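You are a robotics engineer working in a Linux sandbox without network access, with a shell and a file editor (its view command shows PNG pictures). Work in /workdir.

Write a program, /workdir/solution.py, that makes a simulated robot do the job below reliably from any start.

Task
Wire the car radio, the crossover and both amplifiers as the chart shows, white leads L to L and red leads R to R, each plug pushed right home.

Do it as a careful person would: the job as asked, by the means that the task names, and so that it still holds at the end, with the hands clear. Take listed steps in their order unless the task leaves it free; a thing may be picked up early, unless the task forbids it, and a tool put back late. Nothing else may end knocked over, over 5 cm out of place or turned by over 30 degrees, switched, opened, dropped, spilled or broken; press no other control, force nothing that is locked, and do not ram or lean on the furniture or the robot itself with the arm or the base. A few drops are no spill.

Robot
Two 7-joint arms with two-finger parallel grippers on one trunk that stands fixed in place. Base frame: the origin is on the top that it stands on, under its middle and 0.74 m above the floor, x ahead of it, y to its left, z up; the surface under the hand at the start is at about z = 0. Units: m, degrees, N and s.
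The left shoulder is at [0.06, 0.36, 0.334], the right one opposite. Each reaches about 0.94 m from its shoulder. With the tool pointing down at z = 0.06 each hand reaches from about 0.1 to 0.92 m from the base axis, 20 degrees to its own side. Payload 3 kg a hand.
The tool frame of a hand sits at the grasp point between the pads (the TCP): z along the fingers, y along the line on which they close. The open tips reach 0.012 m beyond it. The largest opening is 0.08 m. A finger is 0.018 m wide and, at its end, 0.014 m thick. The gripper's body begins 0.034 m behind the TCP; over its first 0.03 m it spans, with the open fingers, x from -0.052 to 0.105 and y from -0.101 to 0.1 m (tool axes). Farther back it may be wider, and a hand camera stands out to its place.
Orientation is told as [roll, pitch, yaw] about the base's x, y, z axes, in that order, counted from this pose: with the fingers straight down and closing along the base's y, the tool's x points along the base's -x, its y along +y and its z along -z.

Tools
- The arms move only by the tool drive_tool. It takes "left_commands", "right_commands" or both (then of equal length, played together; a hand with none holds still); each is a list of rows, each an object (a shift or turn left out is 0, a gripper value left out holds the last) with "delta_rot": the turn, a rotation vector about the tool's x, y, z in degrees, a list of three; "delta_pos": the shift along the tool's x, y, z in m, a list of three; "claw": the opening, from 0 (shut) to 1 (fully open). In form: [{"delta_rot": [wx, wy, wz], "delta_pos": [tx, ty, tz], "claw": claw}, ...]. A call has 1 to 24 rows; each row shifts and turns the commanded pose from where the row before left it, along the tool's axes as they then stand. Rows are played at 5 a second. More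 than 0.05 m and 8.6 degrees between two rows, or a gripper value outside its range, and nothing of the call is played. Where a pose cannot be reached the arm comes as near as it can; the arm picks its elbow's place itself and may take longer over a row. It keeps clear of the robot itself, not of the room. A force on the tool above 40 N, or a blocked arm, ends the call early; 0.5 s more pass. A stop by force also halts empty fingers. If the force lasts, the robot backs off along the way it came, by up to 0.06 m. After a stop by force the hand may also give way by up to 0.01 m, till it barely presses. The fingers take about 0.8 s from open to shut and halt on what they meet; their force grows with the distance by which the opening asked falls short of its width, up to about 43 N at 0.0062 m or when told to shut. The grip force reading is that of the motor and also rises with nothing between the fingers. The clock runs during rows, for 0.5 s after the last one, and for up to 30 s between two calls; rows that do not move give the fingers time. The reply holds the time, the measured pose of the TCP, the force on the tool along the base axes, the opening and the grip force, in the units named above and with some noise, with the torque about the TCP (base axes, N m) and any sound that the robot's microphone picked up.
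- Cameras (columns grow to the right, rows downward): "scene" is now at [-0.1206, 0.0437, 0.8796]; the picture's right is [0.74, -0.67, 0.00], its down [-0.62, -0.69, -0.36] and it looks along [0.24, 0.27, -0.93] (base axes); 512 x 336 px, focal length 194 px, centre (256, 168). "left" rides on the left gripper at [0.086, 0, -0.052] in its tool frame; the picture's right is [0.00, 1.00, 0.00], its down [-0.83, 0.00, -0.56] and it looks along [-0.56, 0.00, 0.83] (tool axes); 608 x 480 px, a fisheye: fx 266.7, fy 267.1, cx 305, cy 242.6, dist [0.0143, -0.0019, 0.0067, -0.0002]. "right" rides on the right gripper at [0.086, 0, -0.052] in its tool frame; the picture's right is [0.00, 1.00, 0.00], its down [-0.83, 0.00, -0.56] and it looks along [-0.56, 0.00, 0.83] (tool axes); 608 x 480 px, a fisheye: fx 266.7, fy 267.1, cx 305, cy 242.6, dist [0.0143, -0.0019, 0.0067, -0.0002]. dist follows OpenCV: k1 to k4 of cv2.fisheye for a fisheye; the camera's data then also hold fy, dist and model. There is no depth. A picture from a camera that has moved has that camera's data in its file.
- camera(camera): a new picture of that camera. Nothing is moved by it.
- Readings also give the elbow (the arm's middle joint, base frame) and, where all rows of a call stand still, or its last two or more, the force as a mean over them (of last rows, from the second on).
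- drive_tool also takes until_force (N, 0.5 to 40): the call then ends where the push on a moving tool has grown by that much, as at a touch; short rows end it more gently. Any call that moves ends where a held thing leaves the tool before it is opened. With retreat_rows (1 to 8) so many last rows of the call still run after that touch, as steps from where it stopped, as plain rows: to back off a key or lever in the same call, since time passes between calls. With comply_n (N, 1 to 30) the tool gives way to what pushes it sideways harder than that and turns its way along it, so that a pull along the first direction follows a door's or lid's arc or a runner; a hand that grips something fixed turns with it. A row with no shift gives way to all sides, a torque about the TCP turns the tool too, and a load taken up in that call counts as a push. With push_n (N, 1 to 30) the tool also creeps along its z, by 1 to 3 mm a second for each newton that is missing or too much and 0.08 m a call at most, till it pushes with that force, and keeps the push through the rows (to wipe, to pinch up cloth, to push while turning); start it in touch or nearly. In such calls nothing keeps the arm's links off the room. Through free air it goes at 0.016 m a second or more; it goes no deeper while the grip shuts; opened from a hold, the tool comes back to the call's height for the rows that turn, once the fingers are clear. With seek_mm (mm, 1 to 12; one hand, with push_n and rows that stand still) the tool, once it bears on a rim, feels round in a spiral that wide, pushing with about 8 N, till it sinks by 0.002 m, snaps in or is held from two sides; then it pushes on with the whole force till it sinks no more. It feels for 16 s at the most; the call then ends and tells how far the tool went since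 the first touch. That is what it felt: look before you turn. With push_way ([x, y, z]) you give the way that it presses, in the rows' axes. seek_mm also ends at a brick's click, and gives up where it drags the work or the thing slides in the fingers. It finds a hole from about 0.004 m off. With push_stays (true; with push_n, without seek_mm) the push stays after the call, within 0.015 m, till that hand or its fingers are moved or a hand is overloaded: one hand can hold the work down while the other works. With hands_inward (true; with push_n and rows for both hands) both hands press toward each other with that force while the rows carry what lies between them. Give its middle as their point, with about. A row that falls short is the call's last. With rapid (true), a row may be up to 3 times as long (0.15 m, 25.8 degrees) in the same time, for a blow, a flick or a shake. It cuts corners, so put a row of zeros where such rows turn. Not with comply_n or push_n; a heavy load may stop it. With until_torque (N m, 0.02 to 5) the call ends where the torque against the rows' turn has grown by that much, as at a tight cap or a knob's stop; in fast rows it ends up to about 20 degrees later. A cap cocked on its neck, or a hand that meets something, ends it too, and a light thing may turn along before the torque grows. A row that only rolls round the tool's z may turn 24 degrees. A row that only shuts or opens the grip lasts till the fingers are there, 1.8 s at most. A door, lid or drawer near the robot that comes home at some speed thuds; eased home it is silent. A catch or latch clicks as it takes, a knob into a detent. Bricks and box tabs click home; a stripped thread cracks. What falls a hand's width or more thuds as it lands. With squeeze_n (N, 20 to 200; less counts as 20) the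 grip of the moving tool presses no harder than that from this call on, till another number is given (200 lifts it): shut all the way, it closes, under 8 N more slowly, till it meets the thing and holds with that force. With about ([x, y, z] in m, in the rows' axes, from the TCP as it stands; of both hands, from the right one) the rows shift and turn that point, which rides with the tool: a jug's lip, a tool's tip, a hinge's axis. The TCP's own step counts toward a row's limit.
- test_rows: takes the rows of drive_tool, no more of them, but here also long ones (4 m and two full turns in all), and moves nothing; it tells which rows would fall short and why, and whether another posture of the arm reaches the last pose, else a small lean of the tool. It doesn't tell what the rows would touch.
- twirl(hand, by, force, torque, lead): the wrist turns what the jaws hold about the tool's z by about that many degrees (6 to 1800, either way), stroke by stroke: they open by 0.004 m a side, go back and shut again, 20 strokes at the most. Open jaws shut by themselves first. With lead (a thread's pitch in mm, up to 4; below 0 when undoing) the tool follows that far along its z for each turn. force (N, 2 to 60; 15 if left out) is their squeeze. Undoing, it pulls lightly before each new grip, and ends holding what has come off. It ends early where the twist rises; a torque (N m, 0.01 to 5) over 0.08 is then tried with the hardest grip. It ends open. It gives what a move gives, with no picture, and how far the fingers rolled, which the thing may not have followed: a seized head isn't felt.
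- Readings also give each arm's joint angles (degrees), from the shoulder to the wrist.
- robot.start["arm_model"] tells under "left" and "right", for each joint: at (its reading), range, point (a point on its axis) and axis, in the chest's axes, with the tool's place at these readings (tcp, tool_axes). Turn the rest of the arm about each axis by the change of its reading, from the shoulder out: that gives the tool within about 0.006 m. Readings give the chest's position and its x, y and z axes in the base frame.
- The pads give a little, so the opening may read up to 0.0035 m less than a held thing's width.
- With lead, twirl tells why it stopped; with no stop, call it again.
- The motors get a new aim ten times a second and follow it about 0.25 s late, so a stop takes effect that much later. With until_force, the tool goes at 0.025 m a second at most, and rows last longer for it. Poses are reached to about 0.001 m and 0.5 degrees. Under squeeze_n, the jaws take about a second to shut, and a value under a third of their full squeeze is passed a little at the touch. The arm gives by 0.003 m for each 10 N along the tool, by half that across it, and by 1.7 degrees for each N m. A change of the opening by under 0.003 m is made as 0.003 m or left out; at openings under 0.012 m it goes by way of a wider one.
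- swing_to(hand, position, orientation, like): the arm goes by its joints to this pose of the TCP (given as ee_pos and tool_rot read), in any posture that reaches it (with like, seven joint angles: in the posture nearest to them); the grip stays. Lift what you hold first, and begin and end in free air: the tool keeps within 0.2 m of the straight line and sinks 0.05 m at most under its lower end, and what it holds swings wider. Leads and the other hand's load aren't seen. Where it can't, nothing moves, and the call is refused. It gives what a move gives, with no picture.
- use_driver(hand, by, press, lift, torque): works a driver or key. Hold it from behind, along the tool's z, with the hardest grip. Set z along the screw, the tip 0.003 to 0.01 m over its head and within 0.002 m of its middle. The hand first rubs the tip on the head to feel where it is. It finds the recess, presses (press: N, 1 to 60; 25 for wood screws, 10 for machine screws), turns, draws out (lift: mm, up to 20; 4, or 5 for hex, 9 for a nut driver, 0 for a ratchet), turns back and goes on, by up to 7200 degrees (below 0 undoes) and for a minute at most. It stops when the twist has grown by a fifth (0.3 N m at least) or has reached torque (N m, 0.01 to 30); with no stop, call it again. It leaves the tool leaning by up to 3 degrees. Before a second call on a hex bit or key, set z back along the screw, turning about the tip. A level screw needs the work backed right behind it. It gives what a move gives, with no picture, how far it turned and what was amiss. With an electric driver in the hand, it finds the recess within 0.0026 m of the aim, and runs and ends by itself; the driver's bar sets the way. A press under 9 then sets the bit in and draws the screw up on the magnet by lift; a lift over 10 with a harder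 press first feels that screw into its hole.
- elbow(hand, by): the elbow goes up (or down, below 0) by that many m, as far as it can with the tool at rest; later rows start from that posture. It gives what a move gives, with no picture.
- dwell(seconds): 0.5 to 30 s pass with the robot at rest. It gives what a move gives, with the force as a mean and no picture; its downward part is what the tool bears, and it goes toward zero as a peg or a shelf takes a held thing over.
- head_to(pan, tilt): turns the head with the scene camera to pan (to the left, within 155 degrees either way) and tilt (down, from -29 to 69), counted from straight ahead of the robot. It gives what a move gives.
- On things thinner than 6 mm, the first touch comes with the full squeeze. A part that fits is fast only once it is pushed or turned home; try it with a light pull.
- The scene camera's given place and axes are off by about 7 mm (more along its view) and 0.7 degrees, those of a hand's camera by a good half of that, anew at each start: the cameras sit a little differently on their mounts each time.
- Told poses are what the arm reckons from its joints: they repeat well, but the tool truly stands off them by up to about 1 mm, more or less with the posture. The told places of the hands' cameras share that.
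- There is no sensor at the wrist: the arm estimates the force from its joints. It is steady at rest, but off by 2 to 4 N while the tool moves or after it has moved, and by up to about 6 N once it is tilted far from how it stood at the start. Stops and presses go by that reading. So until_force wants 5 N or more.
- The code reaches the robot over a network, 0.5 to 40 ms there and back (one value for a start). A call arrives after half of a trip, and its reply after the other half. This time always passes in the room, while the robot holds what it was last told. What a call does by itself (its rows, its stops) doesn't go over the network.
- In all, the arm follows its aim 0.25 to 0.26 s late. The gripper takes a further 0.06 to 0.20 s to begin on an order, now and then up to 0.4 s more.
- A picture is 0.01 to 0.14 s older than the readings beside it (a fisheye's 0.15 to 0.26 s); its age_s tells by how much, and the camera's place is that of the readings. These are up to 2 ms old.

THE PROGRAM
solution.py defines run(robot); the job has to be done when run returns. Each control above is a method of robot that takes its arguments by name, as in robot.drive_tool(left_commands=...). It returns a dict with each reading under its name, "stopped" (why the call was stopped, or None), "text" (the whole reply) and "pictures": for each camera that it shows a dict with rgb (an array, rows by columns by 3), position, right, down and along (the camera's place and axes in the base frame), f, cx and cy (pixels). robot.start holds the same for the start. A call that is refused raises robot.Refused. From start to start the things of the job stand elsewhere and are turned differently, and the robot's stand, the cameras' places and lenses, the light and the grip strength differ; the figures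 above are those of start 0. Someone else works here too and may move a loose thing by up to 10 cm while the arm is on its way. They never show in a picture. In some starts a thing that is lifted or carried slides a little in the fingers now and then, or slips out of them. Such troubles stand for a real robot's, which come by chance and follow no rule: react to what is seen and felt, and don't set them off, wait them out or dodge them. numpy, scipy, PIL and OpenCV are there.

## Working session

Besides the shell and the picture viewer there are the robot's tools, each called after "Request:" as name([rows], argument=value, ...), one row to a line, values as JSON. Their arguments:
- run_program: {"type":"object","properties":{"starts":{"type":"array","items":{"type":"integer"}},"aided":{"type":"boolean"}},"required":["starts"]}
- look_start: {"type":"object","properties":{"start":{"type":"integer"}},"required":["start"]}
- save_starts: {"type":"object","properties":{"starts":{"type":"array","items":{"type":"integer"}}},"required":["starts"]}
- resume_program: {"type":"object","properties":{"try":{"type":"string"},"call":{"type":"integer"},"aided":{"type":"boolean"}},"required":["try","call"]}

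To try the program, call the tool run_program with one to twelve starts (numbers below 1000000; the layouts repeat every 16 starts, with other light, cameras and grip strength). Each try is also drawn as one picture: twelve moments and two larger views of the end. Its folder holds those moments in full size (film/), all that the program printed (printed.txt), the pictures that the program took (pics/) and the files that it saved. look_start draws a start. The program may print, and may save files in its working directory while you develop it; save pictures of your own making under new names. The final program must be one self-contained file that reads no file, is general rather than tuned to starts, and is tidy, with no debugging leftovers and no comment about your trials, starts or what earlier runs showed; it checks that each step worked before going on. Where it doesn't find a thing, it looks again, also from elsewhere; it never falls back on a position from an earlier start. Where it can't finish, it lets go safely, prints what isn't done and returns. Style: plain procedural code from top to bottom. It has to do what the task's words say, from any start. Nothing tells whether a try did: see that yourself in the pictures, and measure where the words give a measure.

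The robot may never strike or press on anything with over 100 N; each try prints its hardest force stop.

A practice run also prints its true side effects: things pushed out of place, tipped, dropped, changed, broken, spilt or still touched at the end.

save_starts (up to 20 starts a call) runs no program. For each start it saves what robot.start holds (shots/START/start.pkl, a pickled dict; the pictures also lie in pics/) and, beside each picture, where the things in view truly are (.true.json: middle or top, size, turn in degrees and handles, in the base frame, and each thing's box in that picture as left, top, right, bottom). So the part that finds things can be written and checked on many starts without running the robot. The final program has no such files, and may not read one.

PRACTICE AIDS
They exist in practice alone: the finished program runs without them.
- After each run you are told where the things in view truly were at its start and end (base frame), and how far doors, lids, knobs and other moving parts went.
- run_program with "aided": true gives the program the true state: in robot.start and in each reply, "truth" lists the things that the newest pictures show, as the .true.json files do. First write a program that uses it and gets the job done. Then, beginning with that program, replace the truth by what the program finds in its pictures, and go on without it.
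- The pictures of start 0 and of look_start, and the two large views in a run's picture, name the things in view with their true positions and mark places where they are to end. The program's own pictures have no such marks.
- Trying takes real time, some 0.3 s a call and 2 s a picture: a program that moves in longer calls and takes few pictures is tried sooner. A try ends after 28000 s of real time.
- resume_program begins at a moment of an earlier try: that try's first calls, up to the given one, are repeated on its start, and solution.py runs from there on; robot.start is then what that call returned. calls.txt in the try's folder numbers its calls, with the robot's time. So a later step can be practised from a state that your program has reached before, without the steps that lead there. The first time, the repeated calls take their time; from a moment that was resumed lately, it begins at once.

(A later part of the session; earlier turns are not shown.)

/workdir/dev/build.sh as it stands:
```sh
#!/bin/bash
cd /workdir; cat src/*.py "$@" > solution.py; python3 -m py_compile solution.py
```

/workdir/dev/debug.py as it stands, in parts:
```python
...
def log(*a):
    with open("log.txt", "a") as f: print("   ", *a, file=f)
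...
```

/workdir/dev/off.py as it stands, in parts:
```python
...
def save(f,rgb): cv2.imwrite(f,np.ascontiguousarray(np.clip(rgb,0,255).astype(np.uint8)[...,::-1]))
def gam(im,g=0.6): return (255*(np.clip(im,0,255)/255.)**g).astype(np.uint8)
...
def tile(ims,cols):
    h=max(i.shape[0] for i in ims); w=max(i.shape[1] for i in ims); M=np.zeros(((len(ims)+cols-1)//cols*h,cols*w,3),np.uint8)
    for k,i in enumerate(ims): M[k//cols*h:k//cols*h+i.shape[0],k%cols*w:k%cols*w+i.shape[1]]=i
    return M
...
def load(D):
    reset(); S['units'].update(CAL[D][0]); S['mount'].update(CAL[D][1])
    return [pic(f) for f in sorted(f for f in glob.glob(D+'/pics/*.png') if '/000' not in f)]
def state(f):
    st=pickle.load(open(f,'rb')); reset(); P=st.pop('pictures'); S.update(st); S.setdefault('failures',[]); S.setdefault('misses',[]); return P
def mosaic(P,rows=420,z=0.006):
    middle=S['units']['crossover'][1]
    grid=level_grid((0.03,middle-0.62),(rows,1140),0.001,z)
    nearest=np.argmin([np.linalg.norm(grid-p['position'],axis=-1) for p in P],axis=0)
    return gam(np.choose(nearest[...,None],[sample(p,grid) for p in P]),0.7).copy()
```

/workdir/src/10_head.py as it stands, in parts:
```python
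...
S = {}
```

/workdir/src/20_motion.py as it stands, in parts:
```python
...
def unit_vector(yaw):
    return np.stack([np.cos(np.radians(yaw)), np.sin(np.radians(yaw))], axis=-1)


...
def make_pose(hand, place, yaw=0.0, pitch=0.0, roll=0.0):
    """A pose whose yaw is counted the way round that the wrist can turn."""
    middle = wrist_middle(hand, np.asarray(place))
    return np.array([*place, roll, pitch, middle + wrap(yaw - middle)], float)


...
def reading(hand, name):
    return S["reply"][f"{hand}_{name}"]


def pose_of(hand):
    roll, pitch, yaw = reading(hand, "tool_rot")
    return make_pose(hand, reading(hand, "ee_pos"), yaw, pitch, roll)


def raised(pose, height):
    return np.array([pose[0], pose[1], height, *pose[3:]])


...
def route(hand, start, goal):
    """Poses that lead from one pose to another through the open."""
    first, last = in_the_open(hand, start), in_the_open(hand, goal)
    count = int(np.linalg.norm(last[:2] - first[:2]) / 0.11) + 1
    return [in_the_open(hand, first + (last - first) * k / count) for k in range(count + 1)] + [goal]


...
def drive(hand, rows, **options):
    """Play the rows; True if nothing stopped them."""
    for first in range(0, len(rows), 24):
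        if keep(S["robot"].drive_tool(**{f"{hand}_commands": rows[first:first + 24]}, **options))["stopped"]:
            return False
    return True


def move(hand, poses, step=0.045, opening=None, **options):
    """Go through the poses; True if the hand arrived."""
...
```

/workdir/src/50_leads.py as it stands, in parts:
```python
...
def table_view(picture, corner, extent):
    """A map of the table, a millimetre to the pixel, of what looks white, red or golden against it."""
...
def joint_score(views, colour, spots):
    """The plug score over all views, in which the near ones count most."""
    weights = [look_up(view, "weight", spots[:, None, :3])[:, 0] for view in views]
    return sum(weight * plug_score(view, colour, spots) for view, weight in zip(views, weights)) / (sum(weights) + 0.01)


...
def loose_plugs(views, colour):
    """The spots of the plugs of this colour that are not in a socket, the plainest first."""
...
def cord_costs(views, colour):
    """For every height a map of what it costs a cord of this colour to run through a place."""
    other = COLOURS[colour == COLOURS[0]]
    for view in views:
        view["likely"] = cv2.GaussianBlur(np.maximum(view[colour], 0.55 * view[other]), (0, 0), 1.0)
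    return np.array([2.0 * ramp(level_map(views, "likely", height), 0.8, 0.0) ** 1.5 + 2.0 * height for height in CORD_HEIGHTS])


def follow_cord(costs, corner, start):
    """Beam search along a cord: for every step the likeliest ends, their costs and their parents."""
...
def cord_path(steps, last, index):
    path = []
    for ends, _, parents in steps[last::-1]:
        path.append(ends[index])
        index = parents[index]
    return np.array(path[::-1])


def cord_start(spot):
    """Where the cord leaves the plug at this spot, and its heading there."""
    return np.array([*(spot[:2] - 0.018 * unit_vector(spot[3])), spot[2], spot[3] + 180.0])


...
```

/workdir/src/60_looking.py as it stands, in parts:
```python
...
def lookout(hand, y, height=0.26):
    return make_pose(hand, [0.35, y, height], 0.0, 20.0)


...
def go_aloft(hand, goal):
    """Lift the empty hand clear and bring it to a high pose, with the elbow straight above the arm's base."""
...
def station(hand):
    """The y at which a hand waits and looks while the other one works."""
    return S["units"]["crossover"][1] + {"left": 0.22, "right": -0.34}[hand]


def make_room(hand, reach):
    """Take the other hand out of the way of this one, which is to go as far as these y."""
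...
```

View /workdir/tmp/a.png

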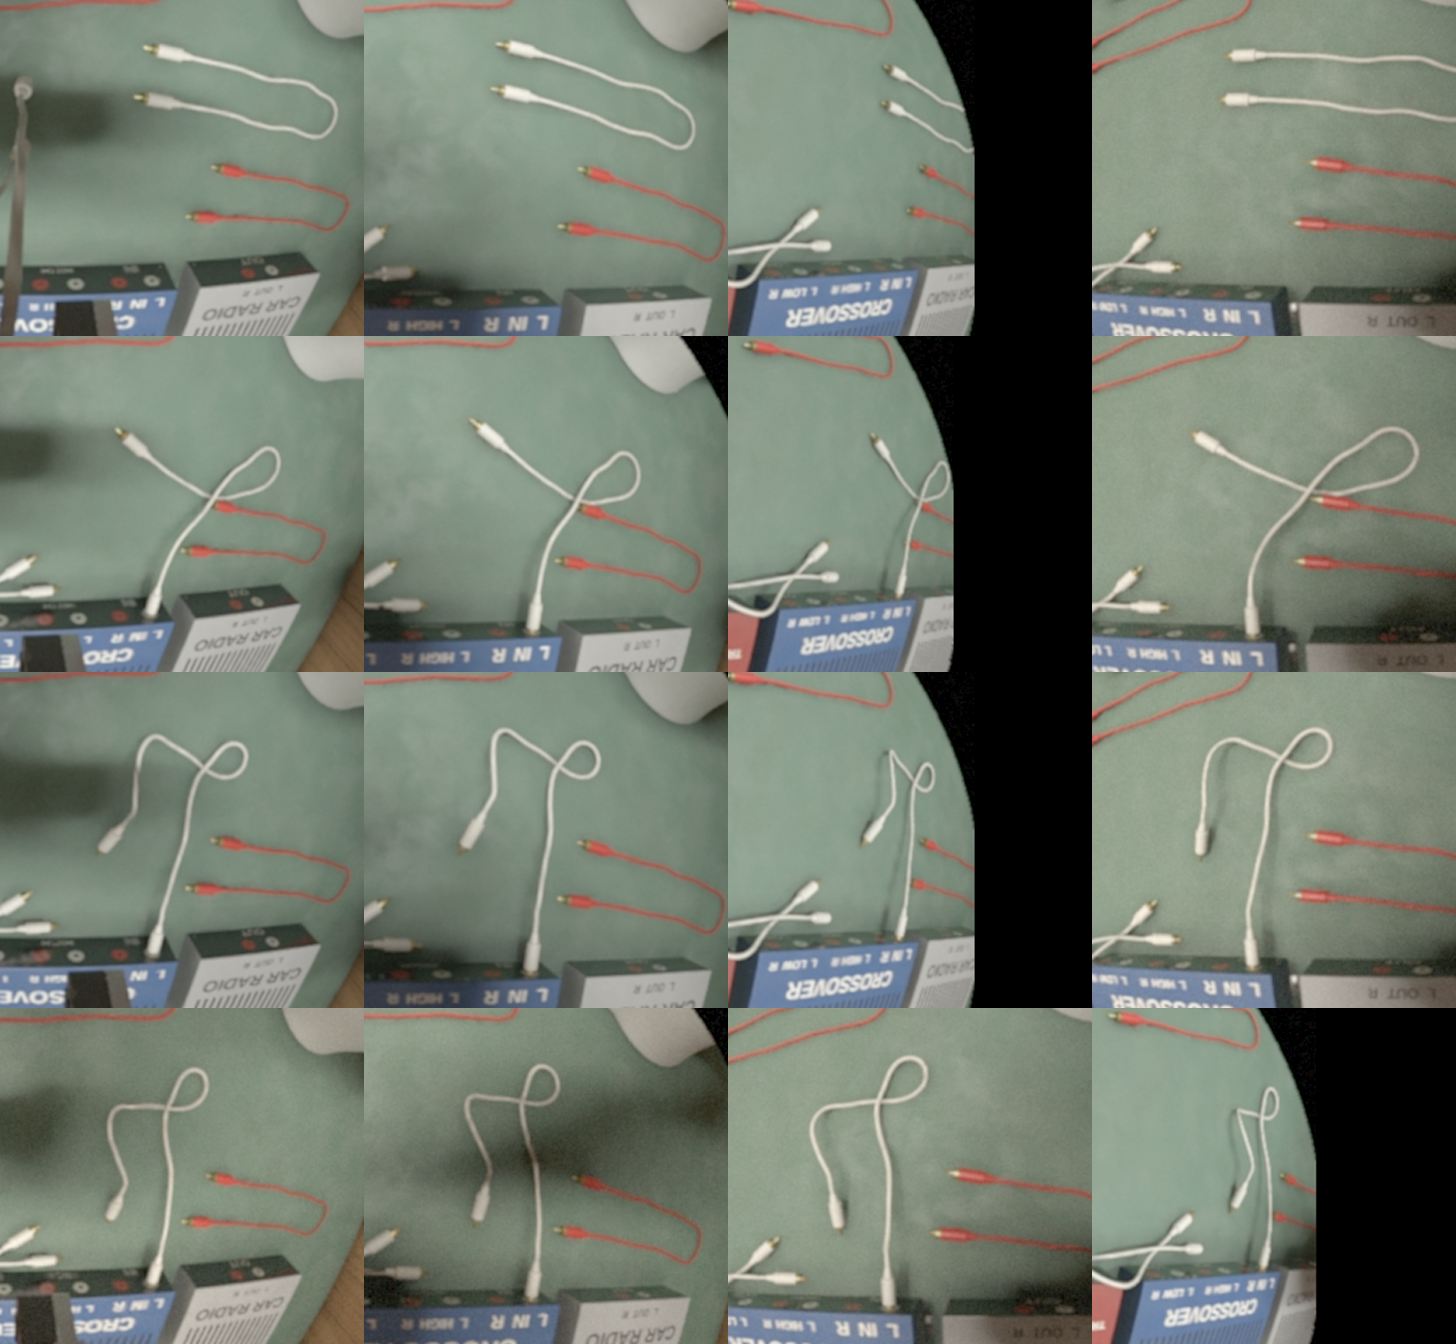

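```bash
cd /workdir && cat > dev/e9.py <<'EOF'

def truth_of(hand, tag):
    S["robot"].dwell(seconds=0.5); r = S["robot"].camera(camera=hand); here = pose_of(hand)
    T = r["truth"]; T = T["things"] if isinstance(T, dict) else T
    t = min((t for t in T if "plug" in t["name"]), key=lambda t: np.linalg.norm(np.array(t["centre"][:2]) - here[:2]))
    print(tag, "tcp", here[:3].round(4), "plug", t["centre"], "tilt", t.get("tilt"), "w", reading(hand, "width"), "f", reading(hand, "force"))
    return t
def run(robot):
    S.update(STATE); S.update(robot=robot, reply=robot.start)
    hand, spot = "left", np.array([0.28, 0.117, 0.006, -30.0])
    make_room(hand, [0.12])
    pose = make_pose(hand, [*spot[:2], 0.0125], spot[3])
    move(hand, route(hand, pose_of(hand), raised(pose, 0.09)), opening=0.022)
    t = truth_of(hand, "hover"); pose[:2] = t["centre"][:2]
    for first, squeeze in ((0.017, 20), (0.017, 20), (0.017, 200), (0.021, 20), (0.017, 20)):
        move(hand, [raised(pose, first + 0.01)], step=0.02); move(hand, [raised(pose, first)], step=0.004)
        drive(hand, [{"claw": 0.0}], squeeze_n=squeeze); truth_of(hand, "shut %s %s" % (first, squeeze))
        for k in range(int((first - 0.0125) / 0.002) + 4):
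            drive(hand, [{"delta_pos": [0, 0, 0.002]}, {}]); 
            print("    z %.4f f %.1f" % (pose_of(hand)[2], reading(hand, "force")[2]), S["reply"]["stopped"] or "")
            if reading(hand, "force")[2] > 22: break
        truth_of(hand, "pressed")
        drive(hand, [{"claw": 0.0}], squeeze_n=200)
        move(hand, [raised(pose, 0.05)], step=0.02); truth_of(hand, "lifted")
        move(hand, [raised(pose, 0.014)], step=0.008)
        drive(hand, [{"claw": 0.022 / 0.08}]); move(hand, [raised(pose, 0.05)], step=0.02); t = truth_of(hand, "released"); pose[:2] = t["centre"][:2]
EOF
cat > dev/mkstate.py <<'EOF'
import sys,pickle,numpy as np
np.set_printoptions(precision=7,legacy='1.25')
st=pickle.load(open(sys.argv[1],'rb')); st.pop('pictures'); print('# calls',st.pop('calls',0),file=sys.stderr)
if len(sys.argv)>2: st.update(failures=[],misses=[])
print('from numpy import array\nSTATE =',repr(st))
EOF
python3 dev/mkstate.py runs/020_start5/state08.pkl x > tmp/state.py; dev/build.sh dev/debug.py tmp/state.py dev/e9.py
cat > /tmp/q.py <<'EOF'
exec(open('dev/off.py').read())
P=state('runs/020_start5/state02.pkl')
save('tmp/a.png',tile([gam(P[0]['rgb'],0.6),gam(P[1]['rgb'],0.6)],2))
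EOF
python3 /tmp/q.py
```

```text
# calls 408
```

Request:
resume_program(try="020_start5", call=407, aided=true)

```text
start 5: the program ran to its end; ended at 735 s after 112 calls; force stops 1, the hardest at 40 N; side effects: none; picture: runs/021_start5/film.png
truly, at the start (base frame, m): white audio lead middle [0.209, 0.288, 0.003]; white plug middle [0.172, 0.162, 0.006], turned -19.0 degrees; white plug middle [0.215, 0.157, 0.006], turned -19.0 degrees; red audio lead middle [0.327, 0.361, 0.003]; red plug middle [0.294, 0.234, 0.006], turned -172.0 degrees; red plug middle [0.338, 0.23, 0.006], turned -17.0 degrees; white audio lead middle [0.367, 0.089, 0.003]; white plug middle [0.349, -0.038, 0.006], turned -11.0 degrees; white plug middle [0.393, -0.041, 0.006], turned -11.0 degrees; red audio lead middle [0.115, 0.066, 0.003]; red plug middle [0.113, -0.065, 0.006], turned -159.0 degrees; red plug middle [0.156, -0.059, 0.006], turned -4.0 degrees; white audio lead middle [0.218, -0.293, 0.003]; white plug middle [0.14, -0.188, 0.006], turned 25.0 degrees; white plug middle [0.179, -0.168, 0.006], turned 16.0 degrees; red audio lead middle [0.303, -0.376, 0.003]
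truly, at the end (base frame, m): white audio lead middle [0.244, 0.195, 0.013]; white plug middle [0.386, 0.174, 0.032], turned -15.0 degrees; white plug middle [0.291, 0.117, 0.009], turned 80.0 degrees; red audio lead middle [0.33, 0.366, 0.003]; red plug middle [0.284, 0.247, 0.006], turned -171.0 degrees; red plug middle [0.338, 0.23, 0.006], turned -53.0 degrees; white audio lead middle [0.385, -0.076, 0.026]; white plug middle [0.38, 0.055, 0.008], turned -179.0 degrees; white plug middle [0.351, 0.029, 0.007], turned -145.0 degrees; red audio lead middle [0.113, 0.065, 0.003]; red plug middle [0.113, -0.065, 0.006], turned -159.0 degrees; red plug middle [0.144, -0.06, 0.006], turned -26.0 degrees; white audio lead middle [0.218, -0.293, 0.003]; white plug middle [0.14, -0.188, 0.006], turned 25.0 degrees; white plug middle [0.179, -0.168, 0.006], turned 16.0 degrees; red audio lead middle [0.303, -0.376, 0.003]
.2, 2.2]
    z 0.0170 f 7.6 
    z 0.0166 f 10.8 
    z 0.0154 f 13.3 
    z 0.0135 f 15.9 
    z 0.0127 f 15.4 
    z 0.0123 f 20.9 
pressed tcp [0.2804 0.1165 0.0123] plug [0.281, 0.116, 0.007] tilt 82 w 0.0113 f [-3.4, 2.6, 20.9]
lifted tcp [0.2806 0.1172 0.043 ] plug [0.281, 0.117, 0.038] tilt 82 w 0.0109 f [0.1, 1.5, 0.8]
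released tcp [0.2805 0.1165 0.0499] plug [0.283, 0.117, 0.009] tilt 71 w 0.0218 f [-0.1, 2.3, -0.4]
shut 0.017 20 tcp [0.2831 0.1173 0.0172] plug [0.283, 0.118, 0.009] tilt 72 w 0.0109 f [-0.2, 0.1, -0.4]
    z 0.0168 f 4.5 
    z 0.0162 f 9.3 
    z 0.0151 f 10.7 
    z 0.0135 f 13.9 
    z 0.0122 f 17.9 
    z 0.0122 f 22.0 
pressed tcp [0.283  0.117  0.0122] plug [0.283, 0.117, 0.006] tilt 86 w 0.0113 f [-4.0, 4.3, 22.0]
lifted tcp [0.2831 0.1178 0.0428] plug [0.283, 0.118, 0.037] tilt 85 w 0.0113 f [1.3, 1.8, -0.8]
released tcp [0.2833 0.1167 0.0502] plug [0.284, 0.116, 0.009] tilt 72 w 0.0222 f [-1.2, 1.8, 0.3]
shut 0.017 200 tcp [0.284  0.1163 0.0171] plug [0.284, 0.117, 0.009] tilt 73 w 0.0105 f [0.3, 1.2, 0.3]
    z 0.0169 f 6.0 
    z 0.0167 f 12.5 
    z 0.0159 f 14.7 
    z 0.0147 f 16.4 
    z 0.0134 f 18.3 
    z 0.0122 f 21.3 
pressed tcp [0.2847 0.1156 0.0122] plug [0.285, 0.116, 0.006] tilt 88 w 0.0105 f [-4.3, 2.8, 21.3]
lifted tcp [0.283  0.1175 0.0426] plug [0.283, 0.118, 0.036] tilt 86 w 0.0105 f [1.5, 2.3, 1.6]
released tcp [0.2836 0.1161 0.0499] plug [0.286, 0.116, 0.009] tilt 74 w 0.0218 f [0.8, 0.6, -0.1]
shut 0.021 20 tcp [0.2865 0.1163 0.0206] plug [0.287, 0.117, 0.009] tilt 74 w 0.0105 f [2.3, 2.0, 1.3]
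    z 0.0203 f 6.4 
    z 0.0201 f 10.0 
    z 0.0186 f 14.7 
    z 0.0179 f 18.3 
    z 0.0178 f 24.4 
pressed tcp [0.2869 0.116  0.0178] plug [0.287, 0.116, 0.006] tilt 89 w 0.0105 f [-2.1, 4.8, 24.4]
lifted tcp [0.2851 0.1163 0.0429] plug [0.285, 0.117, 0.031] tilt 88 w 0.0105 f [0.7, 1.3, 1.3]
released tcp [0.2858 0.1161 0.0476] plug [0.288, 0.116, 0.009] tilt 75 w 0.0226 f [1.0, 2.9, -0.8]
shut 0.017 20 tcp [0.2877 0.1159 0.0171] plug [0.289, 0.116, 0.008] tilt 75 w 0.0109 f [-0.1, 1.7, 2.3]
    z 0.0169 f 7.3 
    z 0.0160 f 11.7 
    z 0.0147 f 13.7 
    z 0.0128 f 11.4 
    z 0.0124 f 17.2 
    z 0.0124 f 23.9 
pressed tcp [0.2874 0.116  0.0124] plug [0.289, 0.116, 0.006] tilt 90 w 0.0113 f [-3.1, 8.1, 23.9]
lifted tcp [0.2884 0.1163 0.0422] plug [0.289, 0.116, 0.036] tilt 89 w 0.0109 f [-1.0, 1.0, 1.9]
released tcp [0.288  0.1166 0.0502] plug [0.291, 0.117, 0.009] tilt 73 w 0.0218 f [1.1, 2.0, 1.8]
```

View /workdir/tmp/a.png

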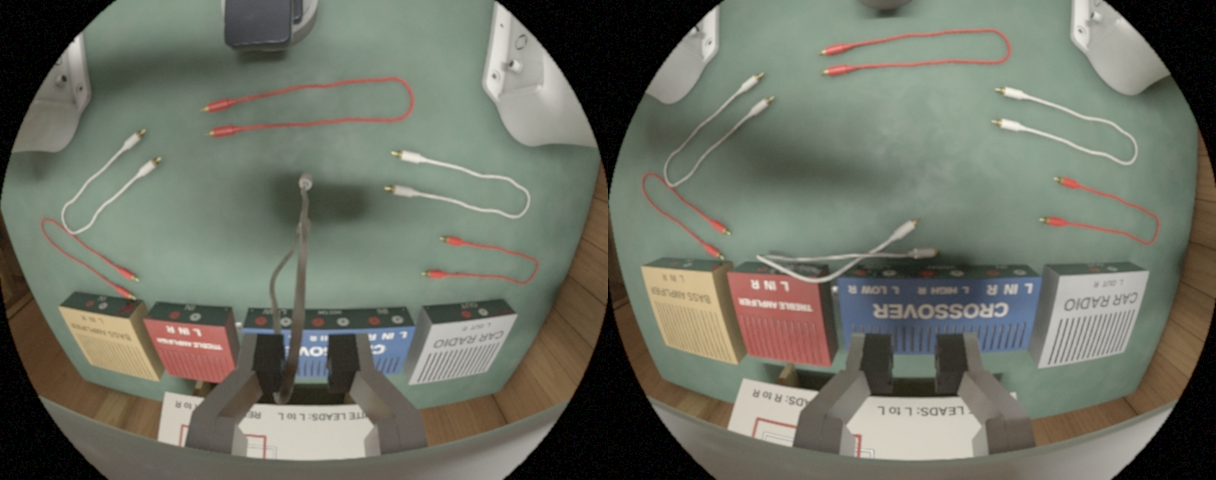

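```bash
cd /workdir && python3 - <<'EOF'
s=open('dev/e9.py').read()
s=s[:s.index('def run(robot)')]
s=s.replace('''    print(tag, "tcp", here[:3].round(4), "plug", t["centre"], "tilt", t.get("tilt"), "w", reading(hand, "width"), "f", reading(hand, "force"))''','''    log(tag, "z %.4f" % here[2], "plug z", t["centre"][2], "tilt", t.get("tilt"), "w", reading(hand, "width"), "g", reading(hand, "gripper_force"), "f", reading(hand, "force")[2])''')
s+='''def run(robot):
    S.update(STATE); S.update(robot=robot, reply=robot.start)
    for hand, spot, firsts in (("left", np.array([0.28, 0.117, 0.006, -30.0]), (0.0185, 0.0175, 0.0195)), ("right", np.array([0.156, -0.059, 0.006, 83.0]), (0.0165, 0.0175, 0.0185, 0.0195, 0.0205))):
        make_room(hand, [spot[1]])
        pose = make_pose(hand, [*spot[:2], 0.0125], spot[3])
        move(hand, route(hand, pose_of(hand), raised(pose, 0.09)), opening=0.022)
        t = truth_of(hand, "hover"); pose[:2] = t["centre"][:2]
        for first in firsts:
            move(hand, [raised(pose, first + 0.01)], step=0.02); move(hand, [raised(pose, first)], step=0.004)
            drive(hand, [{"claw": 0.0}], squeeze_n=20); truth_of(hand, "shut %s" % first)
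            t0 = S["reply"]["clock"]
            drive(hand, [{}] * 6, push_n=18); log("   ", S["reply"]["clock"] - t0, S["reply"]["stopped"], pose_of(hand).round(4), reading(hand, "force"))
            drive(hand, [{}], squeeze_n=200)
            truth_of(hand, "  pressed")
            move(hand, [raised(pose, 0.05)], step=0.02); truth_of(hand, "  lifted")
            move(hand, [raised(pose, 0.018)], step=0.008)
            drive(hand, [{"claw": 0.022 / 0.08}]); move(hand, [raised(pose, 0.05)], step=0.02); t = truth_of(hand, "  released"); pose[:2] = t["centre"][:2]
        go_aloft(hand, lookout(hand, station(hand)))
'''
open('dev/e9.py','w').write(s)
EOF
dev/build.sh dev/debug.py tmp/state.py dev/e9.py; head -12 runs/021_start5/printed.txt
```

```text
hover tcp [0.2805 0.1168 0.0897] plug [0.281, 0.117, 0.01] tilt 66 w 0.0218 f [0.5, 1.0, 0.8]
shut 0.017 20 tcp [0.2802 0.1167 0.0174] plug [0.281, 0.117, 0.01] tilt 67 w 0.0113 f [0.4, 2.2, 2.2]
    z 0.0170 f 7.6 
    z 0.0166 f 10.8 
    z 0.0154 f 13.3 
    z 0.0135 f 15.9 
    z 0.0127 f 15.4 
    z 0.0123 f 20.9 
pressed tcp [0.2804 0.1165 0.0123] plug [0.281, 0.116, 0.007] tilt 82 w 0.0113 f [-3.4, 2.6, 20.9]
lifted tcp [0.2806 0.1172 0.043 ] plug [0.281, 0.117, 0.038] tilt 82 w 0.0109 f [0.1, 1.5, 0.8]
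released tcp [0.2805 0.1165 0.0499] plug [0.283, 0.117, 0.009] tilt 71 w 0.0218 f [-0.1, 2.3, -0.4]
shut 0.017 20 tcp [0.2831 0.1173 0.0172] plug [0.283, 0.118, 0.009] tilt 72 w 0.0109 f [-0.2, 0.1, -0.4]
```

Request:
resume_program(try="020_start5", call=407, aided=true)

```text
start 5: the program ran to its end; ended at 773 s after 145 calls; force stops 0; side effects: none; picture: runs/022_start5/film.png
truly, at the start (base frame, m): white audio lead middle [0.209, 0.288, 0.003]; white plug middle [0.172, 0.162, 0.006], turned -19.0 degrees; white plug middle [0.215, 0.157, 0.006], turned -19.0 degrees; red audio lead middle [0.327, 0.361, 0.003]; red plug middle [0.294, 0.234, 0.006], turned -172.0 degrees; red plug middle [0.338, 0.23, 0.006], turned -17.0 degrees; white audio lead middle [0.367, 0.089, 0.003]; white plug middle [0.349, -0.038, 0.006], turned -11.0 degrees; white plug middle [0.393, -0.041, 0.006], turned -11.0 degrees; red audio lead middle [0.115, 0.066, 0.003]; red plug middle [0.113, -0.065, 0.006], turned -159.0 degrees; red plug middle [0.156, -0.059, 0.006], turned -4.0 degrees; white audio lead middle [0.218, -0.293, 0.003]; white plug middle [0.14, -0.188, 0.006], turned 25.0 degrees; white plug middle [0.179, -0.168, 0.006], turned 16.0 degrees; red audio lead middle [0.303, -0.376, 0.003]
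truly, at the end (base frame, m): white audio lead middle [0.242, 0.197, 0.013]; white plug middle [0.386, 0.174, 0.032], turned -15.0 degrees; white plug middle [0.285, 0.128, 0.01], turned 95.0 degrees; red audio lead middle [0.33, 0.366, 0.003]; red plug middle [0.284, 0.247, 0.006], turned -171.0 degrees; red plug middle [0.338, 0.23, 0.006], turned -53.0 degrees; white audio lead middle [0.385, -0.076, 0.026]; white plug middle [0.38, 0.055, 0.008], turned -179.0 degrees; white plug middle [0.351, 0.029, 0.007], turned -145.0 degrees; red audio lead middle [0.12, 0.064, 0.003]; red plug middle [0.111, -0.066, 0.006], turned -19.0 degrees; red plug middle [0.148, -0.063, 0.006], turned -134.0 degrees; white audio lead middle [0.218, -0.293, 0.003]; white plug middle [0.14, -0.188, 0.006], turned 25.0 degrees; white plug middle [0.179, -0.168, 0.006], turned 16.0 degrees; red audio lead middle [0.303, -0.376, 0.003]
```

```bash
cd /workdir && cat runs/022_start5/log.txt
```

```text
    hover z 0.0894 plug z 0.01 tilt 66 w 0.0218 g 0.0 f 0.5
    shut 0.0185 z 0.0189 plug z 0.01 tilt 67 w 0.0113 g 18.6 f 0.7
        2.699999999999932 None [  0.28     0.1171   0.0142  -0.3     -0.3    -29.8   ] [-4.4, 1.8, 14.1]
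      pressed z 0.0140 plug z 0.007 tilt 81 w 0.0109 g 31.6 f 13.5
      lifted z 0.0459 plug z 0.039 tilt 81 w 0.0109 g 32.5 f 0.2
      released z 0.0500 plug z 0.01 tilt 66 w 0.0218 g 0.1 f 0.6
    shut 0.0175 z 0.0175 plug z 0.01 tilt 66 w 0.0109 g 17.7 f 0.8
        2.7000000000000455 None [  0.2821   0.1175   0.0135  -0.2     -0.3    -30.5   ] [-2.9, 2.7, 15.2]
      pressed z 0.0134 plug z 0.007 tilt 82 w 0.0105 g 31.7 f 14.5
      lifted z 0.0453 plug z 0.039 tilt 80 w 0.0105 g 32.0 f -0.9
      released z 0.0495 plug z 0.01 tilt 67 w 0.0215 g 0.0 f 1.4
    shut 0.0195 z 0.0197 plug z 0.01 tilt 67 w 0.0109 g 19.5 f 0.6
        2.699999999999932 None [  0.2831   0.1234   0.0149  -0.1     -0.2    -30.    ] [-5.6, 7.4, 12.8]
      pressed z 0.0148 plug z 0.007 tilt 81 w 0.0109 g 19.8 f 12.1
      lifted z 0.0467 plug z 0.039 tilt 81 w 0.0109 g 19.6 f 0.5
      released z 0.0496 plug z 0.01 tilt 67 w 0.0222 g 0.0 f -0.1
    hover z 0.0900 plug z 0.006 tilt 90 w 0.0218 g 0.1 f 1.3
    shut 0.0165 z 0.0170 plug z 0.006 tilt 90 w 0.0109 g 18.2 f 1.2
        2.7000000000000455 None [ 0.1438 -0.0594  0.0158  0.3    -0.1    82.9   ] [0.0, -1.5, 16.1]
      pressed z 0.0158 plug z 0.006 tilt 90 w 0.0105 g 32.6 f 16.8
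      lifted z 0.0447 plug z 0.035 tilt 90 w 0.0105 g 32.0 f -2.0
      released z 0.0498 plug z 0.006 tilt 90 w 0.0218 g 0.0 f -1.8
    shut 0.0175 z 0.0179 plug z 0.006 tilt 89 w 0.0109 g 16.3 f 0.3
        2.7000000000000455 None [ 0.1446 -0.0603  0.0167 -0.3    -0.1    82.8   ] [3.5, -5.4, 17.0]
      pressed z 0.0162 plug z 0.006 tilt 90 w 0.0105 g 31.9 f 14.4
      lifted z 0.0443 plug z 0.034 tilt 91 w 0.0105 g 31.5 f -0.2
      released z 0.0506 plug z 0.006 tilt 90 w 0.0218 g 0.0 f -0.7
    shut 0.0185 z 0.0186 plug z 0.006 tilt 91 w 0.0109 g 16.7 f -1.2
        2.7000000000000455 None [ 0.1451 -0.0605  0.0161 -0.4    -0.3    82.8   ] [1.7, -4.9, 16.9]
      pressed z 0.0161 plug z 0.006 tilt 90 w 0.0105 g 31.7 f 14.9
      lifted z 0.0437 plug z 0.034 tilt 91 w 0.0105 g 31.9 f -1.6
      released z 0.0504 plug z 0.006 tilt 90 w 0.0218 g 0.0 f -0.2
    shut 0.0195 z 0.0188 plug z 0.006 tilt 91 w 0.0105 g 19.1 f -2.1
        2.7999999999999545 None [ 0.1445 -0.0615  0.015   0.3     0.     83.    ] [-3.3, -3.4, 15.8]
      pressed z 0.0150 plug z 0.006 tilt 90 w 0.0109 g 19.4 f 15.6
      lifted z 0.0445 plug z 0.035 tilt 90 w 0.0109 g 19.9 f -1.5
      released z 0.0501 plug z 0.006 tilt 90 w 0.0218 g 0.2 f -0.7
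    shut 0.0205 z 0.0209 plug z 0.006 tilt 90 w 0.0097 g 18.7 f 0.5
        2.7000000000000455 None [ 0.146  -0.0617  0.0207 -0.3     0.     83.1   ] [-0.3, -1.9, 19.9]
      pressed z 0.0206 plug z 0.006 tilt 90 w 0.0094 g 32.3 f 19.6
      lifted z 0.0370 plug z 0.006 tilt 90 w 0.0 g 25.3 f -1.8
      released z 0.0435 plug z 0.006 tilt 90 w 0.0218 g 0.1 f 1.1
```

```bash
cd /workdir && cat > /tmp/q.py <<'EOF'
exec(open('dev/off.py').read())
import re
def patch(spots, ahead, aside):
    ahead, aside = (0.001 * values.ravel() for values in np.meshgrid(ahead, aside))
    forward = unit_vector(spots[:, 3])[:, None]
    tilt = np.radians(spots[:,4:5]) if spots.shape[1]>4 else np.zeros((len(spots),1))
    points = np.repeat(spots[:, None, :3], len(ahead), axis=1)
    points[..., :2] += forward * (ahead*np.cos(tilt))[..., None] + forward[..., ::-1] * [-1, 1] * aside[:, None]
    points[...,2] -= ahead*np.sin(tilt)
    return points
from scipy.optimize import minimize
for D in sys.argv[1:]:
  L=open(D+'/log.txt').read().split('\n')
  for i,l in enumerate(L):
    m=re.match(r'(\d+) t=.* c=(\d+) .*plug b0.00 \[(.*?)\] \[(.*?)\].*PLUG \w+/(\w+)',l)
    if not m or int(m[1])>27: continue
    r=int(m[1]); pose=np.array(eval(m[3])); col=m[5]
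    blk=[]
    for k in L[i+1:]:
        if re.match(r'\d+ t=',k): break
        blk.append(k)
    pushes=[k for k in blk if 'push' in k]
    if not pushes: continue
    res='ok' if '*' in pushes[0] else 'seek-ok' if any('*' in k for k in pushes) else 'FAIL'
    P=state(D+'/state%02d.pkl'%r); mid=S['units']['crossover'][1]
    views=[table_view(p,(0.03,mid-0.62),(0.4,1.14)) for p in P]
    sp=min(loose_plugs(views,col),key=lambda s:np.linalg.norm(s[:2]-pose[:2]))
    s5=np.array([*sp,0.0])
    best=None
    for t in range(-20,41,5):
        s=s5.copy(); s[4]=t; s[2]=0.006+0.010*abs(np.sin(np.radians(t)))
        steps=np.array(list(itertools.product(range(-3,4),range(-3,4),(0,),range(-2,3),(0,))))
        for size in (1,0.4):
            near=s+size*steps*[0.0008,0.0008,0,3,0]; sc=joint_score(views,col,near); s=near[sc.argmax()]
        if best is None or sc.max()>best[0]: best=(sc.max(),t)
    st=follow_cord(cord_costs(views,col),views[0]['corner'],cord_start(sp)); c=cord_path(st,20,0)
    print(D[-7:],r,col,res,'z %.0f'%(1000*sp[2]),'tilt',best[1],'%.2f'%best[0],'cord',(c[:10:2,2]*1000).astype(int))
EOF
(python3 /tmp/q.py runs/020_start2 runs/020_start5 > /tmp/o1 &  python3 /tmp/q.py runs/020_start7 runs/020_start12 > /tmp/o2; wait); cat /tmp/o1 /tmp/o2
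```

```text
_start2 3 red ok z 9 tilt -10 1.11 cord [8 8 8 8 8]
_start2 4 red ok z 7 tilt -5 1.06 cord [4 4 4 4 4]
_start2 5 red ok z 9 tilt -10 1.09 cord [8 2 2 2 2]
_start2 6 red ok z 9 tilt -10 1.06 cord [8 2 2 2 2]
_start2 11 white FAIL z 9 tilt -10 0.92 cord [9 9 6 6 6]
_start2 12 red FAIL z 7 tilt -5 0.95 cord [3 3 3 3 3]
_start2 13 red ok z 7 tilt -5 0.98 cord [7 7 7 7 7]
_start2 14 red ok z 8 tilt -5 1.08 cord [8 8 8 8 8]
_start2 18 white ok z 9 tilt -5 1.05 cord [ 8  8  8  8 11]
_start2 19 white FAIL z 12 tilt 20 1.02 cord [12 15 21 27 27]
_start2 20 white FAIL z 12 tilt 20 0.92 cord [15 18 21 27 33]
_start2 22 white FAIL z 11 tilt 20 0.91 cord [11 17 20 26 26]
_start2 24 white FAIL z 12 tilt 20 0.99 cord [12 18 24 30 30]
_start2 26 white FAIL z 13 tilt 20 0.96 cord [12 18 21 24 27]
_start5 2 white ok z 9 tilt -10 1.04 cord [9 9 9 9 6]
_start5 3 white FAIL z 9 tilt -10 0.94 cord [8 8 8 5 2]
_start5 4 white FAIL z 11 tilt 20 0.99 cord [11 11 17 17 17]
_start5 5 white FAIL z 11 tilt 20 1.01 cord [13 16 16 16 16]
_start5 6 white FAIL z 15 tilt 30 0.98 cord [17 20 26 26 26]
_start5 8 white FAIL z 14 tilt 25 0.83 cord [17 23 26 26 26]
_start5 9 white FAIL z 16 tilt 25 0.78 cord [19 22 25 25 25]
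_start5 12 white FAIL z 16 tilt 25 0.78 cord [19 25 25 25 25]
_start7 1 red ok z 8 tilt -5 1.09 cord [8 8 8 5 5]
_start7 2 red ok z 8 tilt -10 1.14 cord [8 8 8 8 8]
_start7 9 white ok z 11 tilt -10 0.94 cord [8 8 8 8 5]
_start7 10 white ok z 12 tilt -15 0.93 cord [12 12 12  9  9]
_start7 12 white ok z 10 tilt -15 0.89 cord [ 7  7  7 13 13]
_start7 13 white FAIL z 12 tilt 20 0.69 cord [15 18 21 21 21]
_start7 18 red ok z 7 tilt -5 1.12 cord [ 7  7  7 10 10]
_start7 25 white ok z 9 tilt 5 0.91 cord [8 8 8 8 8]
_start7 26 white ok z 9 tilt -10 0.95 cord [ 9  9 12 12 18]
start12 5 red ok z 8 tilt -5 1.10 cord [8 8 8 8 8]
start12 10 red ok z 8 tilt -5 1.00 cord [8 8 5 2 2]
start12 12 white ok z 7 tilt -5 0.96 cord [7 4 4 4 4]
start12 13 white ok z 6 tilt -5 0.93 cord [6 6 6 3 3]
start12 15 white ok z 12 tilt -15 0.91 cord [12 12 12 12 12]
start12 16 white ok z 8 tilt -10 0.92 cord [8 5 5 2 2]
start12 17 red ok z 6 tilt -5 0.96 cord [6 6 6 6 6]
start12 18 red ok z 11 tilt -10 0.98 cord [7 7 7 7 7]
start12 19 red ok z 5 tilt -10 1.03 cord [5 5 5 5 5]
start12 20 red ok z 7 tilt -5 1.10 cord [3 3 3 3 3]
start12 25 white FAIL z 12 tilt 20 0.90 cord [12 15 18 18 18]
start12 27 white ok z 9 tilt 5 0.95 cord [8 8 8 8 8]
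```

```bash
cd /workdir; ls; ls src dev runs; wc -l src/*; cat dev/build.sh; cat src/10_head.py src/20_motion.py src/30_camera.py
```

```text
__pycache__
dev
pics
runs
shots
solution.py
src
src_v1
start0
tmp
dev:
base.py
build.sh
cal1.py
coarse.py
debug.py
e1.py
e2.py
e3.py
e4.py
e5.py
e6.py
e7.py
e8.py
e9.py
geo.py
lg.sh
mkstate.py
mont.py
notes.py
off.py
rounds.py
t2.py
t3.py
t4.py
t5.py
t6.py
t7.py
t8.py
t9.py
t_cal.py
u1.py
u2.py
u3.py
u4.py
u5.py
u6.py
watch.py
z1.py
z2.py

runs:
002_start1
003_start2
004_start2
005_start2
006_start2
007_start2
008_start2
009_start0
009_start11
010_start1
010_start12
010_start13
010_start14
010_start3
010_start4
010_start7
010_start9
011_start0
012_start1
013_start1
014_start11
014_start3
015_start3
016_start11
017_start11
018_start11
019_start10
019_start12
019_start15
019_start2
019_start5
019_start6
019_start7
019_start8
020_start12
020_start2
020_start5
020_start7
021_start5
022_start5

src:
10_head.py
20_motion.py
30_camera.py
40_units.py
50_leads.py
60_looking.py
70_planning.py
80_acting.py
   56 src/10_head.py
  115 src/20_motion.py
   50 src/30_camera.py
  121 src/40_units.py
  278 src/50_leads.py
   92 src/60_looking.py
  380 src/70_planning.py
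  300 src/80_acting.py
 1392 total
#!/bin/bash
cd /workdir; cat src/*.py "$@" > solution.py; python3 -m py_compile solution.py
"""Wire the car radio, the crossover and both amplifiers with the six audio leads.

The hand cameras are calibrated on the sockets. Then, again and again, the table is
surveyed, the leads are traced, and one plug is carried to its socket and pushed home.
A plug that cannot be taken where it lies is first drawn into the open.

Poses are [x, y, z, roll, pitch, yaw] and the spots of plugs and cords are [x, y, z, yaw],
in the base frame, in metres and degrees. A socket is (pair, colour).
"""
import itertools

import cv2
import numpy as np
from scipy.optimize import least_squares, minimize
from scipy.spatial.transform import Rotation

HANDS = ("left", "right")
COLOURS = ("white", "red")

# The chart: which pair of sockets is joined to which. White is L, red is R.
CHART = (("low", "bass"), ("high", "treble"), ("radio", "in"))

# The units: depth, width and height, and the middle of each socket pair along the front.
UNITS = {
    "radio": {"size": (0.150, 0.172, 0.050), "pairs": {"radio": 0.0}},
    "crossover": {"size": (0.100, 0.246, 0.050), "pairs": {"in": 0.082, "high": 0.0, "low": -0.082}},
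    "treble": {"size": (0.130, 0.136, 0.050), "pairs": {"treble": 0.0}},
    "bass": {"size": (0.160, 0.190, 0.056), "pairs": {"bass": 0.0}},
}
SOCKET_SIDE = {"white": 0.018, "red": -0.018}
SOCKET_HEIGHT = 0.032

# The leads. A plug's place is the middle of its body.
PLUG_RADIUS = 0.006
RADIUS = {"plug": PLUG_RADIUS, "cord": 0.002}
RAISED = 0.018
BODY_TO_TIP = 0.025
BODY_TO_MOUTH = 0.016
CORD_LENGTH = 0.435
CORD_STEP = 0.005
CORD_HEIGHTS = np.arange(0.002, 0.069, 0.003)
LOST_CORD = 80.0

# The robot.
SHOULDER = {"left": np.array([0.06, 0.36]), "right": np.array([0.06, -0.36])}
SHOULDER_HEIGHT = 0.334
HEAD_POST = np.array([-0.01, 0.0])
SIDE = {"left": 1, "right": -1}
OTHER = {"left": "right", "right": "left"}
FINGERS_DOWN = np.diag([-1.0, 1.0, -1.0])
OPENING = {"plug": 0.022, "cord": 0.016}
HELD_WIDTH = {"plug": (0.009, 0.0125), "cord": (0.002, 0.0042)}
HOVER_HEIGHT = 0.09

# What the program knows so far; filled in by run().
S = {}

# ---------------------------------------------------------------- moving

def wrap(angle):
    return (angle + 180.0) % 360.0 - 180.0


def unit_vector(yaw):
    return np.stack([np.cos(np.radians(yaw)), np.sin(np.radians(yaw))], axis=-1)


def heading_of(vector):
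    return np.degrees(np.arctan2(vector[..., 1], vector[..., 0]))


def axes_of(pose):
    return Rotation.from_euler("xyz", pose[..., 3:], degrees=True).as_matrix() @ FINGERS_DOWN


def wrist_middle(hand, place):
    """The yaw at which the last joint stands in the middle of its range."""
    return heading_of(place[..., :2] - SHOULDER[hand]) - 45.0 * SIDE[hand]


def make_pose(hand, place, yaw=0.0, pitch=0.0, roll=0.0):
    """A pose whose yaw is counted the way round that the wrist can turn."""
    middle = wrist_middle(hand, np.asarray(place))
    return np.array([*place, roll, pitch, middle + wrap(yaw - middle)], float)


def keep(reply):
    """Keep the robot's latest reply. A pop tells that some plug has come loose, so that none is sure any more."""
    S["reply"] = reply
    S["heard"] += str(reply.get("heard") or "")
    if "pop" in str(reply.get("heard")):
        S["sure"].clear()
    return reply


def reading(hand, name):
    return S["reply"][f"{hand}_{name}"]


def pose_of(hand):
    roll, pitch, yaw = reading(hand, "tool_rot")
    return make_pose(hand, reading(hand, "ee_pos"), yaw, pitch, roll)


def raised(pose, height):
    return np.array([pose[0], pose[1], height, *pose[3:]])


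def flange_of(poses):
    return poses[..., :3] - 0.21 * axes_of(poses)[..., 2]


def in_the_open(hand, pose):
    """The nearest pose at which the hand can turn freely, away from the arms' bases, the head's post and the fronts."""
    pose = np.array(pose, float)
    if pose[2] < 0.07:
        pose[0] = min(pose[0], front_line() - 0.047)
    lean = flange_of(pose)[:2] - pose[:2]
    for centre, radius in ((HEAD_POST, 0.19), (SHOULDER[OTHER[hand]] - lean, 0.21), (SHOULDER[hand] - lean, 0.306)):
        offset = pose[:2] - centre
        pose[:2] = centre + offset * max(1.0, radius / np.linalg.norm(offset))
    return pose


def route(hand, start, goal):
    """Poses that lead from one pose to another through the open."""
    first, last = in_the_open(hand, start), in_the_open(hand, goal)
    count = int(np.linalg.norm(last[:2] - first[:2]) / 0.11) + 1
    return [in_the_open(hand, first + (last - first) * k / count) for k in range(count + 1)] + [goal]


def rows_through(hand, poses, step, turn):
    """Rows that lead from where the hand stands through these poses."""
    rows, last = [], pose_of(hand)
    for goal in poses:
        change = goal - last
        count = int(np.ceil(max(np.linalg.norm(change[:3]) / step, np.abs(change[3:]).sum() / turn) - 1e-4))
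        for k in range(count):
            before, after = axes_of(last + change * k / count), axes_of(last + change * (k + 1) / count)
            rows.append({"delta_pos": (before.T @ change[:3] / count).tolist(),
                         "delta_rot": Rotation.from_matrix(before.T @ after).as_rotvec(degrees=True).tolist()})
        last = goal
    return rows or [{}]


def drive(hand, rows, **options):
    """Play the rows; True if nothing stopped them."""
    for first in range(0, len(rows), 24):
        if keep(S["robot"].drive_tool(**{f"{hand}_commands": rows[first:first + 24]}, **options))["stopped"]:
            return False
    return True


def move(hand, poses, step=0.045, opening=None, **options):
    """Go through the poses; True if the hand arrived."""
    rows = rows_through(hand, poses, step, 8.3)
    if opening is not None:
        rows[0]["claw"] = opening / 0.08
    unstopped = drive(hand, rows, **options)
    miss = pose_of(hand) - poses[-1]
    return unstopped and np.linalg.norm(miss[:3]) < 0.008 and np.abs(wrap(miss[3:])).max() < 3.0


def in_reach(hand, poses):
    """Ask the robot whether it can go through the poses from where it stands."""
    rows = rows_through(hand, poses, 0.25, 90.0)[:24]
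    try:
        return "fall short" not in S["robot"].test_rows(**{f"{hand}_commands": rows})["text"]
    except S["robot"].Refused:
        return False


# ---------------------------------------------------------------- pictures

def remounted(picture, error):
    """The picture with its camera shifted and turned (in its own axes) by the mount's error."""
    axes = picture["told_axes"]
    return dict(picture, position=picture["told_position"] + axes @ error[:3],
                axes=axes @ Rotation.from_rotvec(error[3:]).as_matrix())


def prepared(raw, camera):
    picture = {"rgb": np.asarray(raw["rgb"])[..., :3], "camera": camera,
               "told_position": np.asarray(raw["position"], float),
               "told_axes": np.stack([raw["right"], raw["down"], raw["along"]], axis=1),
               "focal": np.array([raw["f"], raw.get("fy", raw["f"])]),
               "centre": np.array([raw["cx"], raw["cy"]]),
               "dist": np.asarray(raw["dist"]) if raw.get("model") == "fisheye" else None}
    return remounted(picture, S["mount"][camera])


def photograph(hand):
    """A picture from a hand's camera, taken once the arm has come to rest."""
    keep(S["robot"].dwell(seconds=0.5))
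    picture = prepared(S["robot"].camera(camera=hand)["pictures"][hand], hand)
    picture["pose"] = pose_of(hand)
    return picture


def project(picture, points):
    local = (np.asarray(points) - picture["position"]) @ picture["axes"]
    if picture["dist"] is None:
        return picture["centre"] + picture["focal"] * local[..., :2] / np.maximum(local[..., 2:], 1e-6)
    radius = np.hypot(local[..., 0], local[..., 1]) + 1e-12
    angle = np.arctan2(radius, local[..., 2])
    bent = angle * np.polyval([*picture["dist"][::-1], 1.0], angle ** 2)
    return picture["centre"] + picture["focal"] * local[..., :2] * (bent / radius)[..., None]


def sample(picture, points, image=None):
    """The picture's colours at a grid of points in the room."""
    pixels = project(picture, points).astype(np.float32)
    image = picture["rgb"] if image is None else image
    return cv2.remap(image, pixels[..., 0], pixels[..., 1], cv2.INTER_CUBIC).astype(np.float32)


def level_grid(corner, shape, pitch, height):
    """Points of a level plane; rows run along x and columns along y."""
    rows, columns = np.indices(shape)
    return np.stack([corner[0] + rows * pitch, corner[1] + columns * pitch, np.full(shape, height)], axis=-1)
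```

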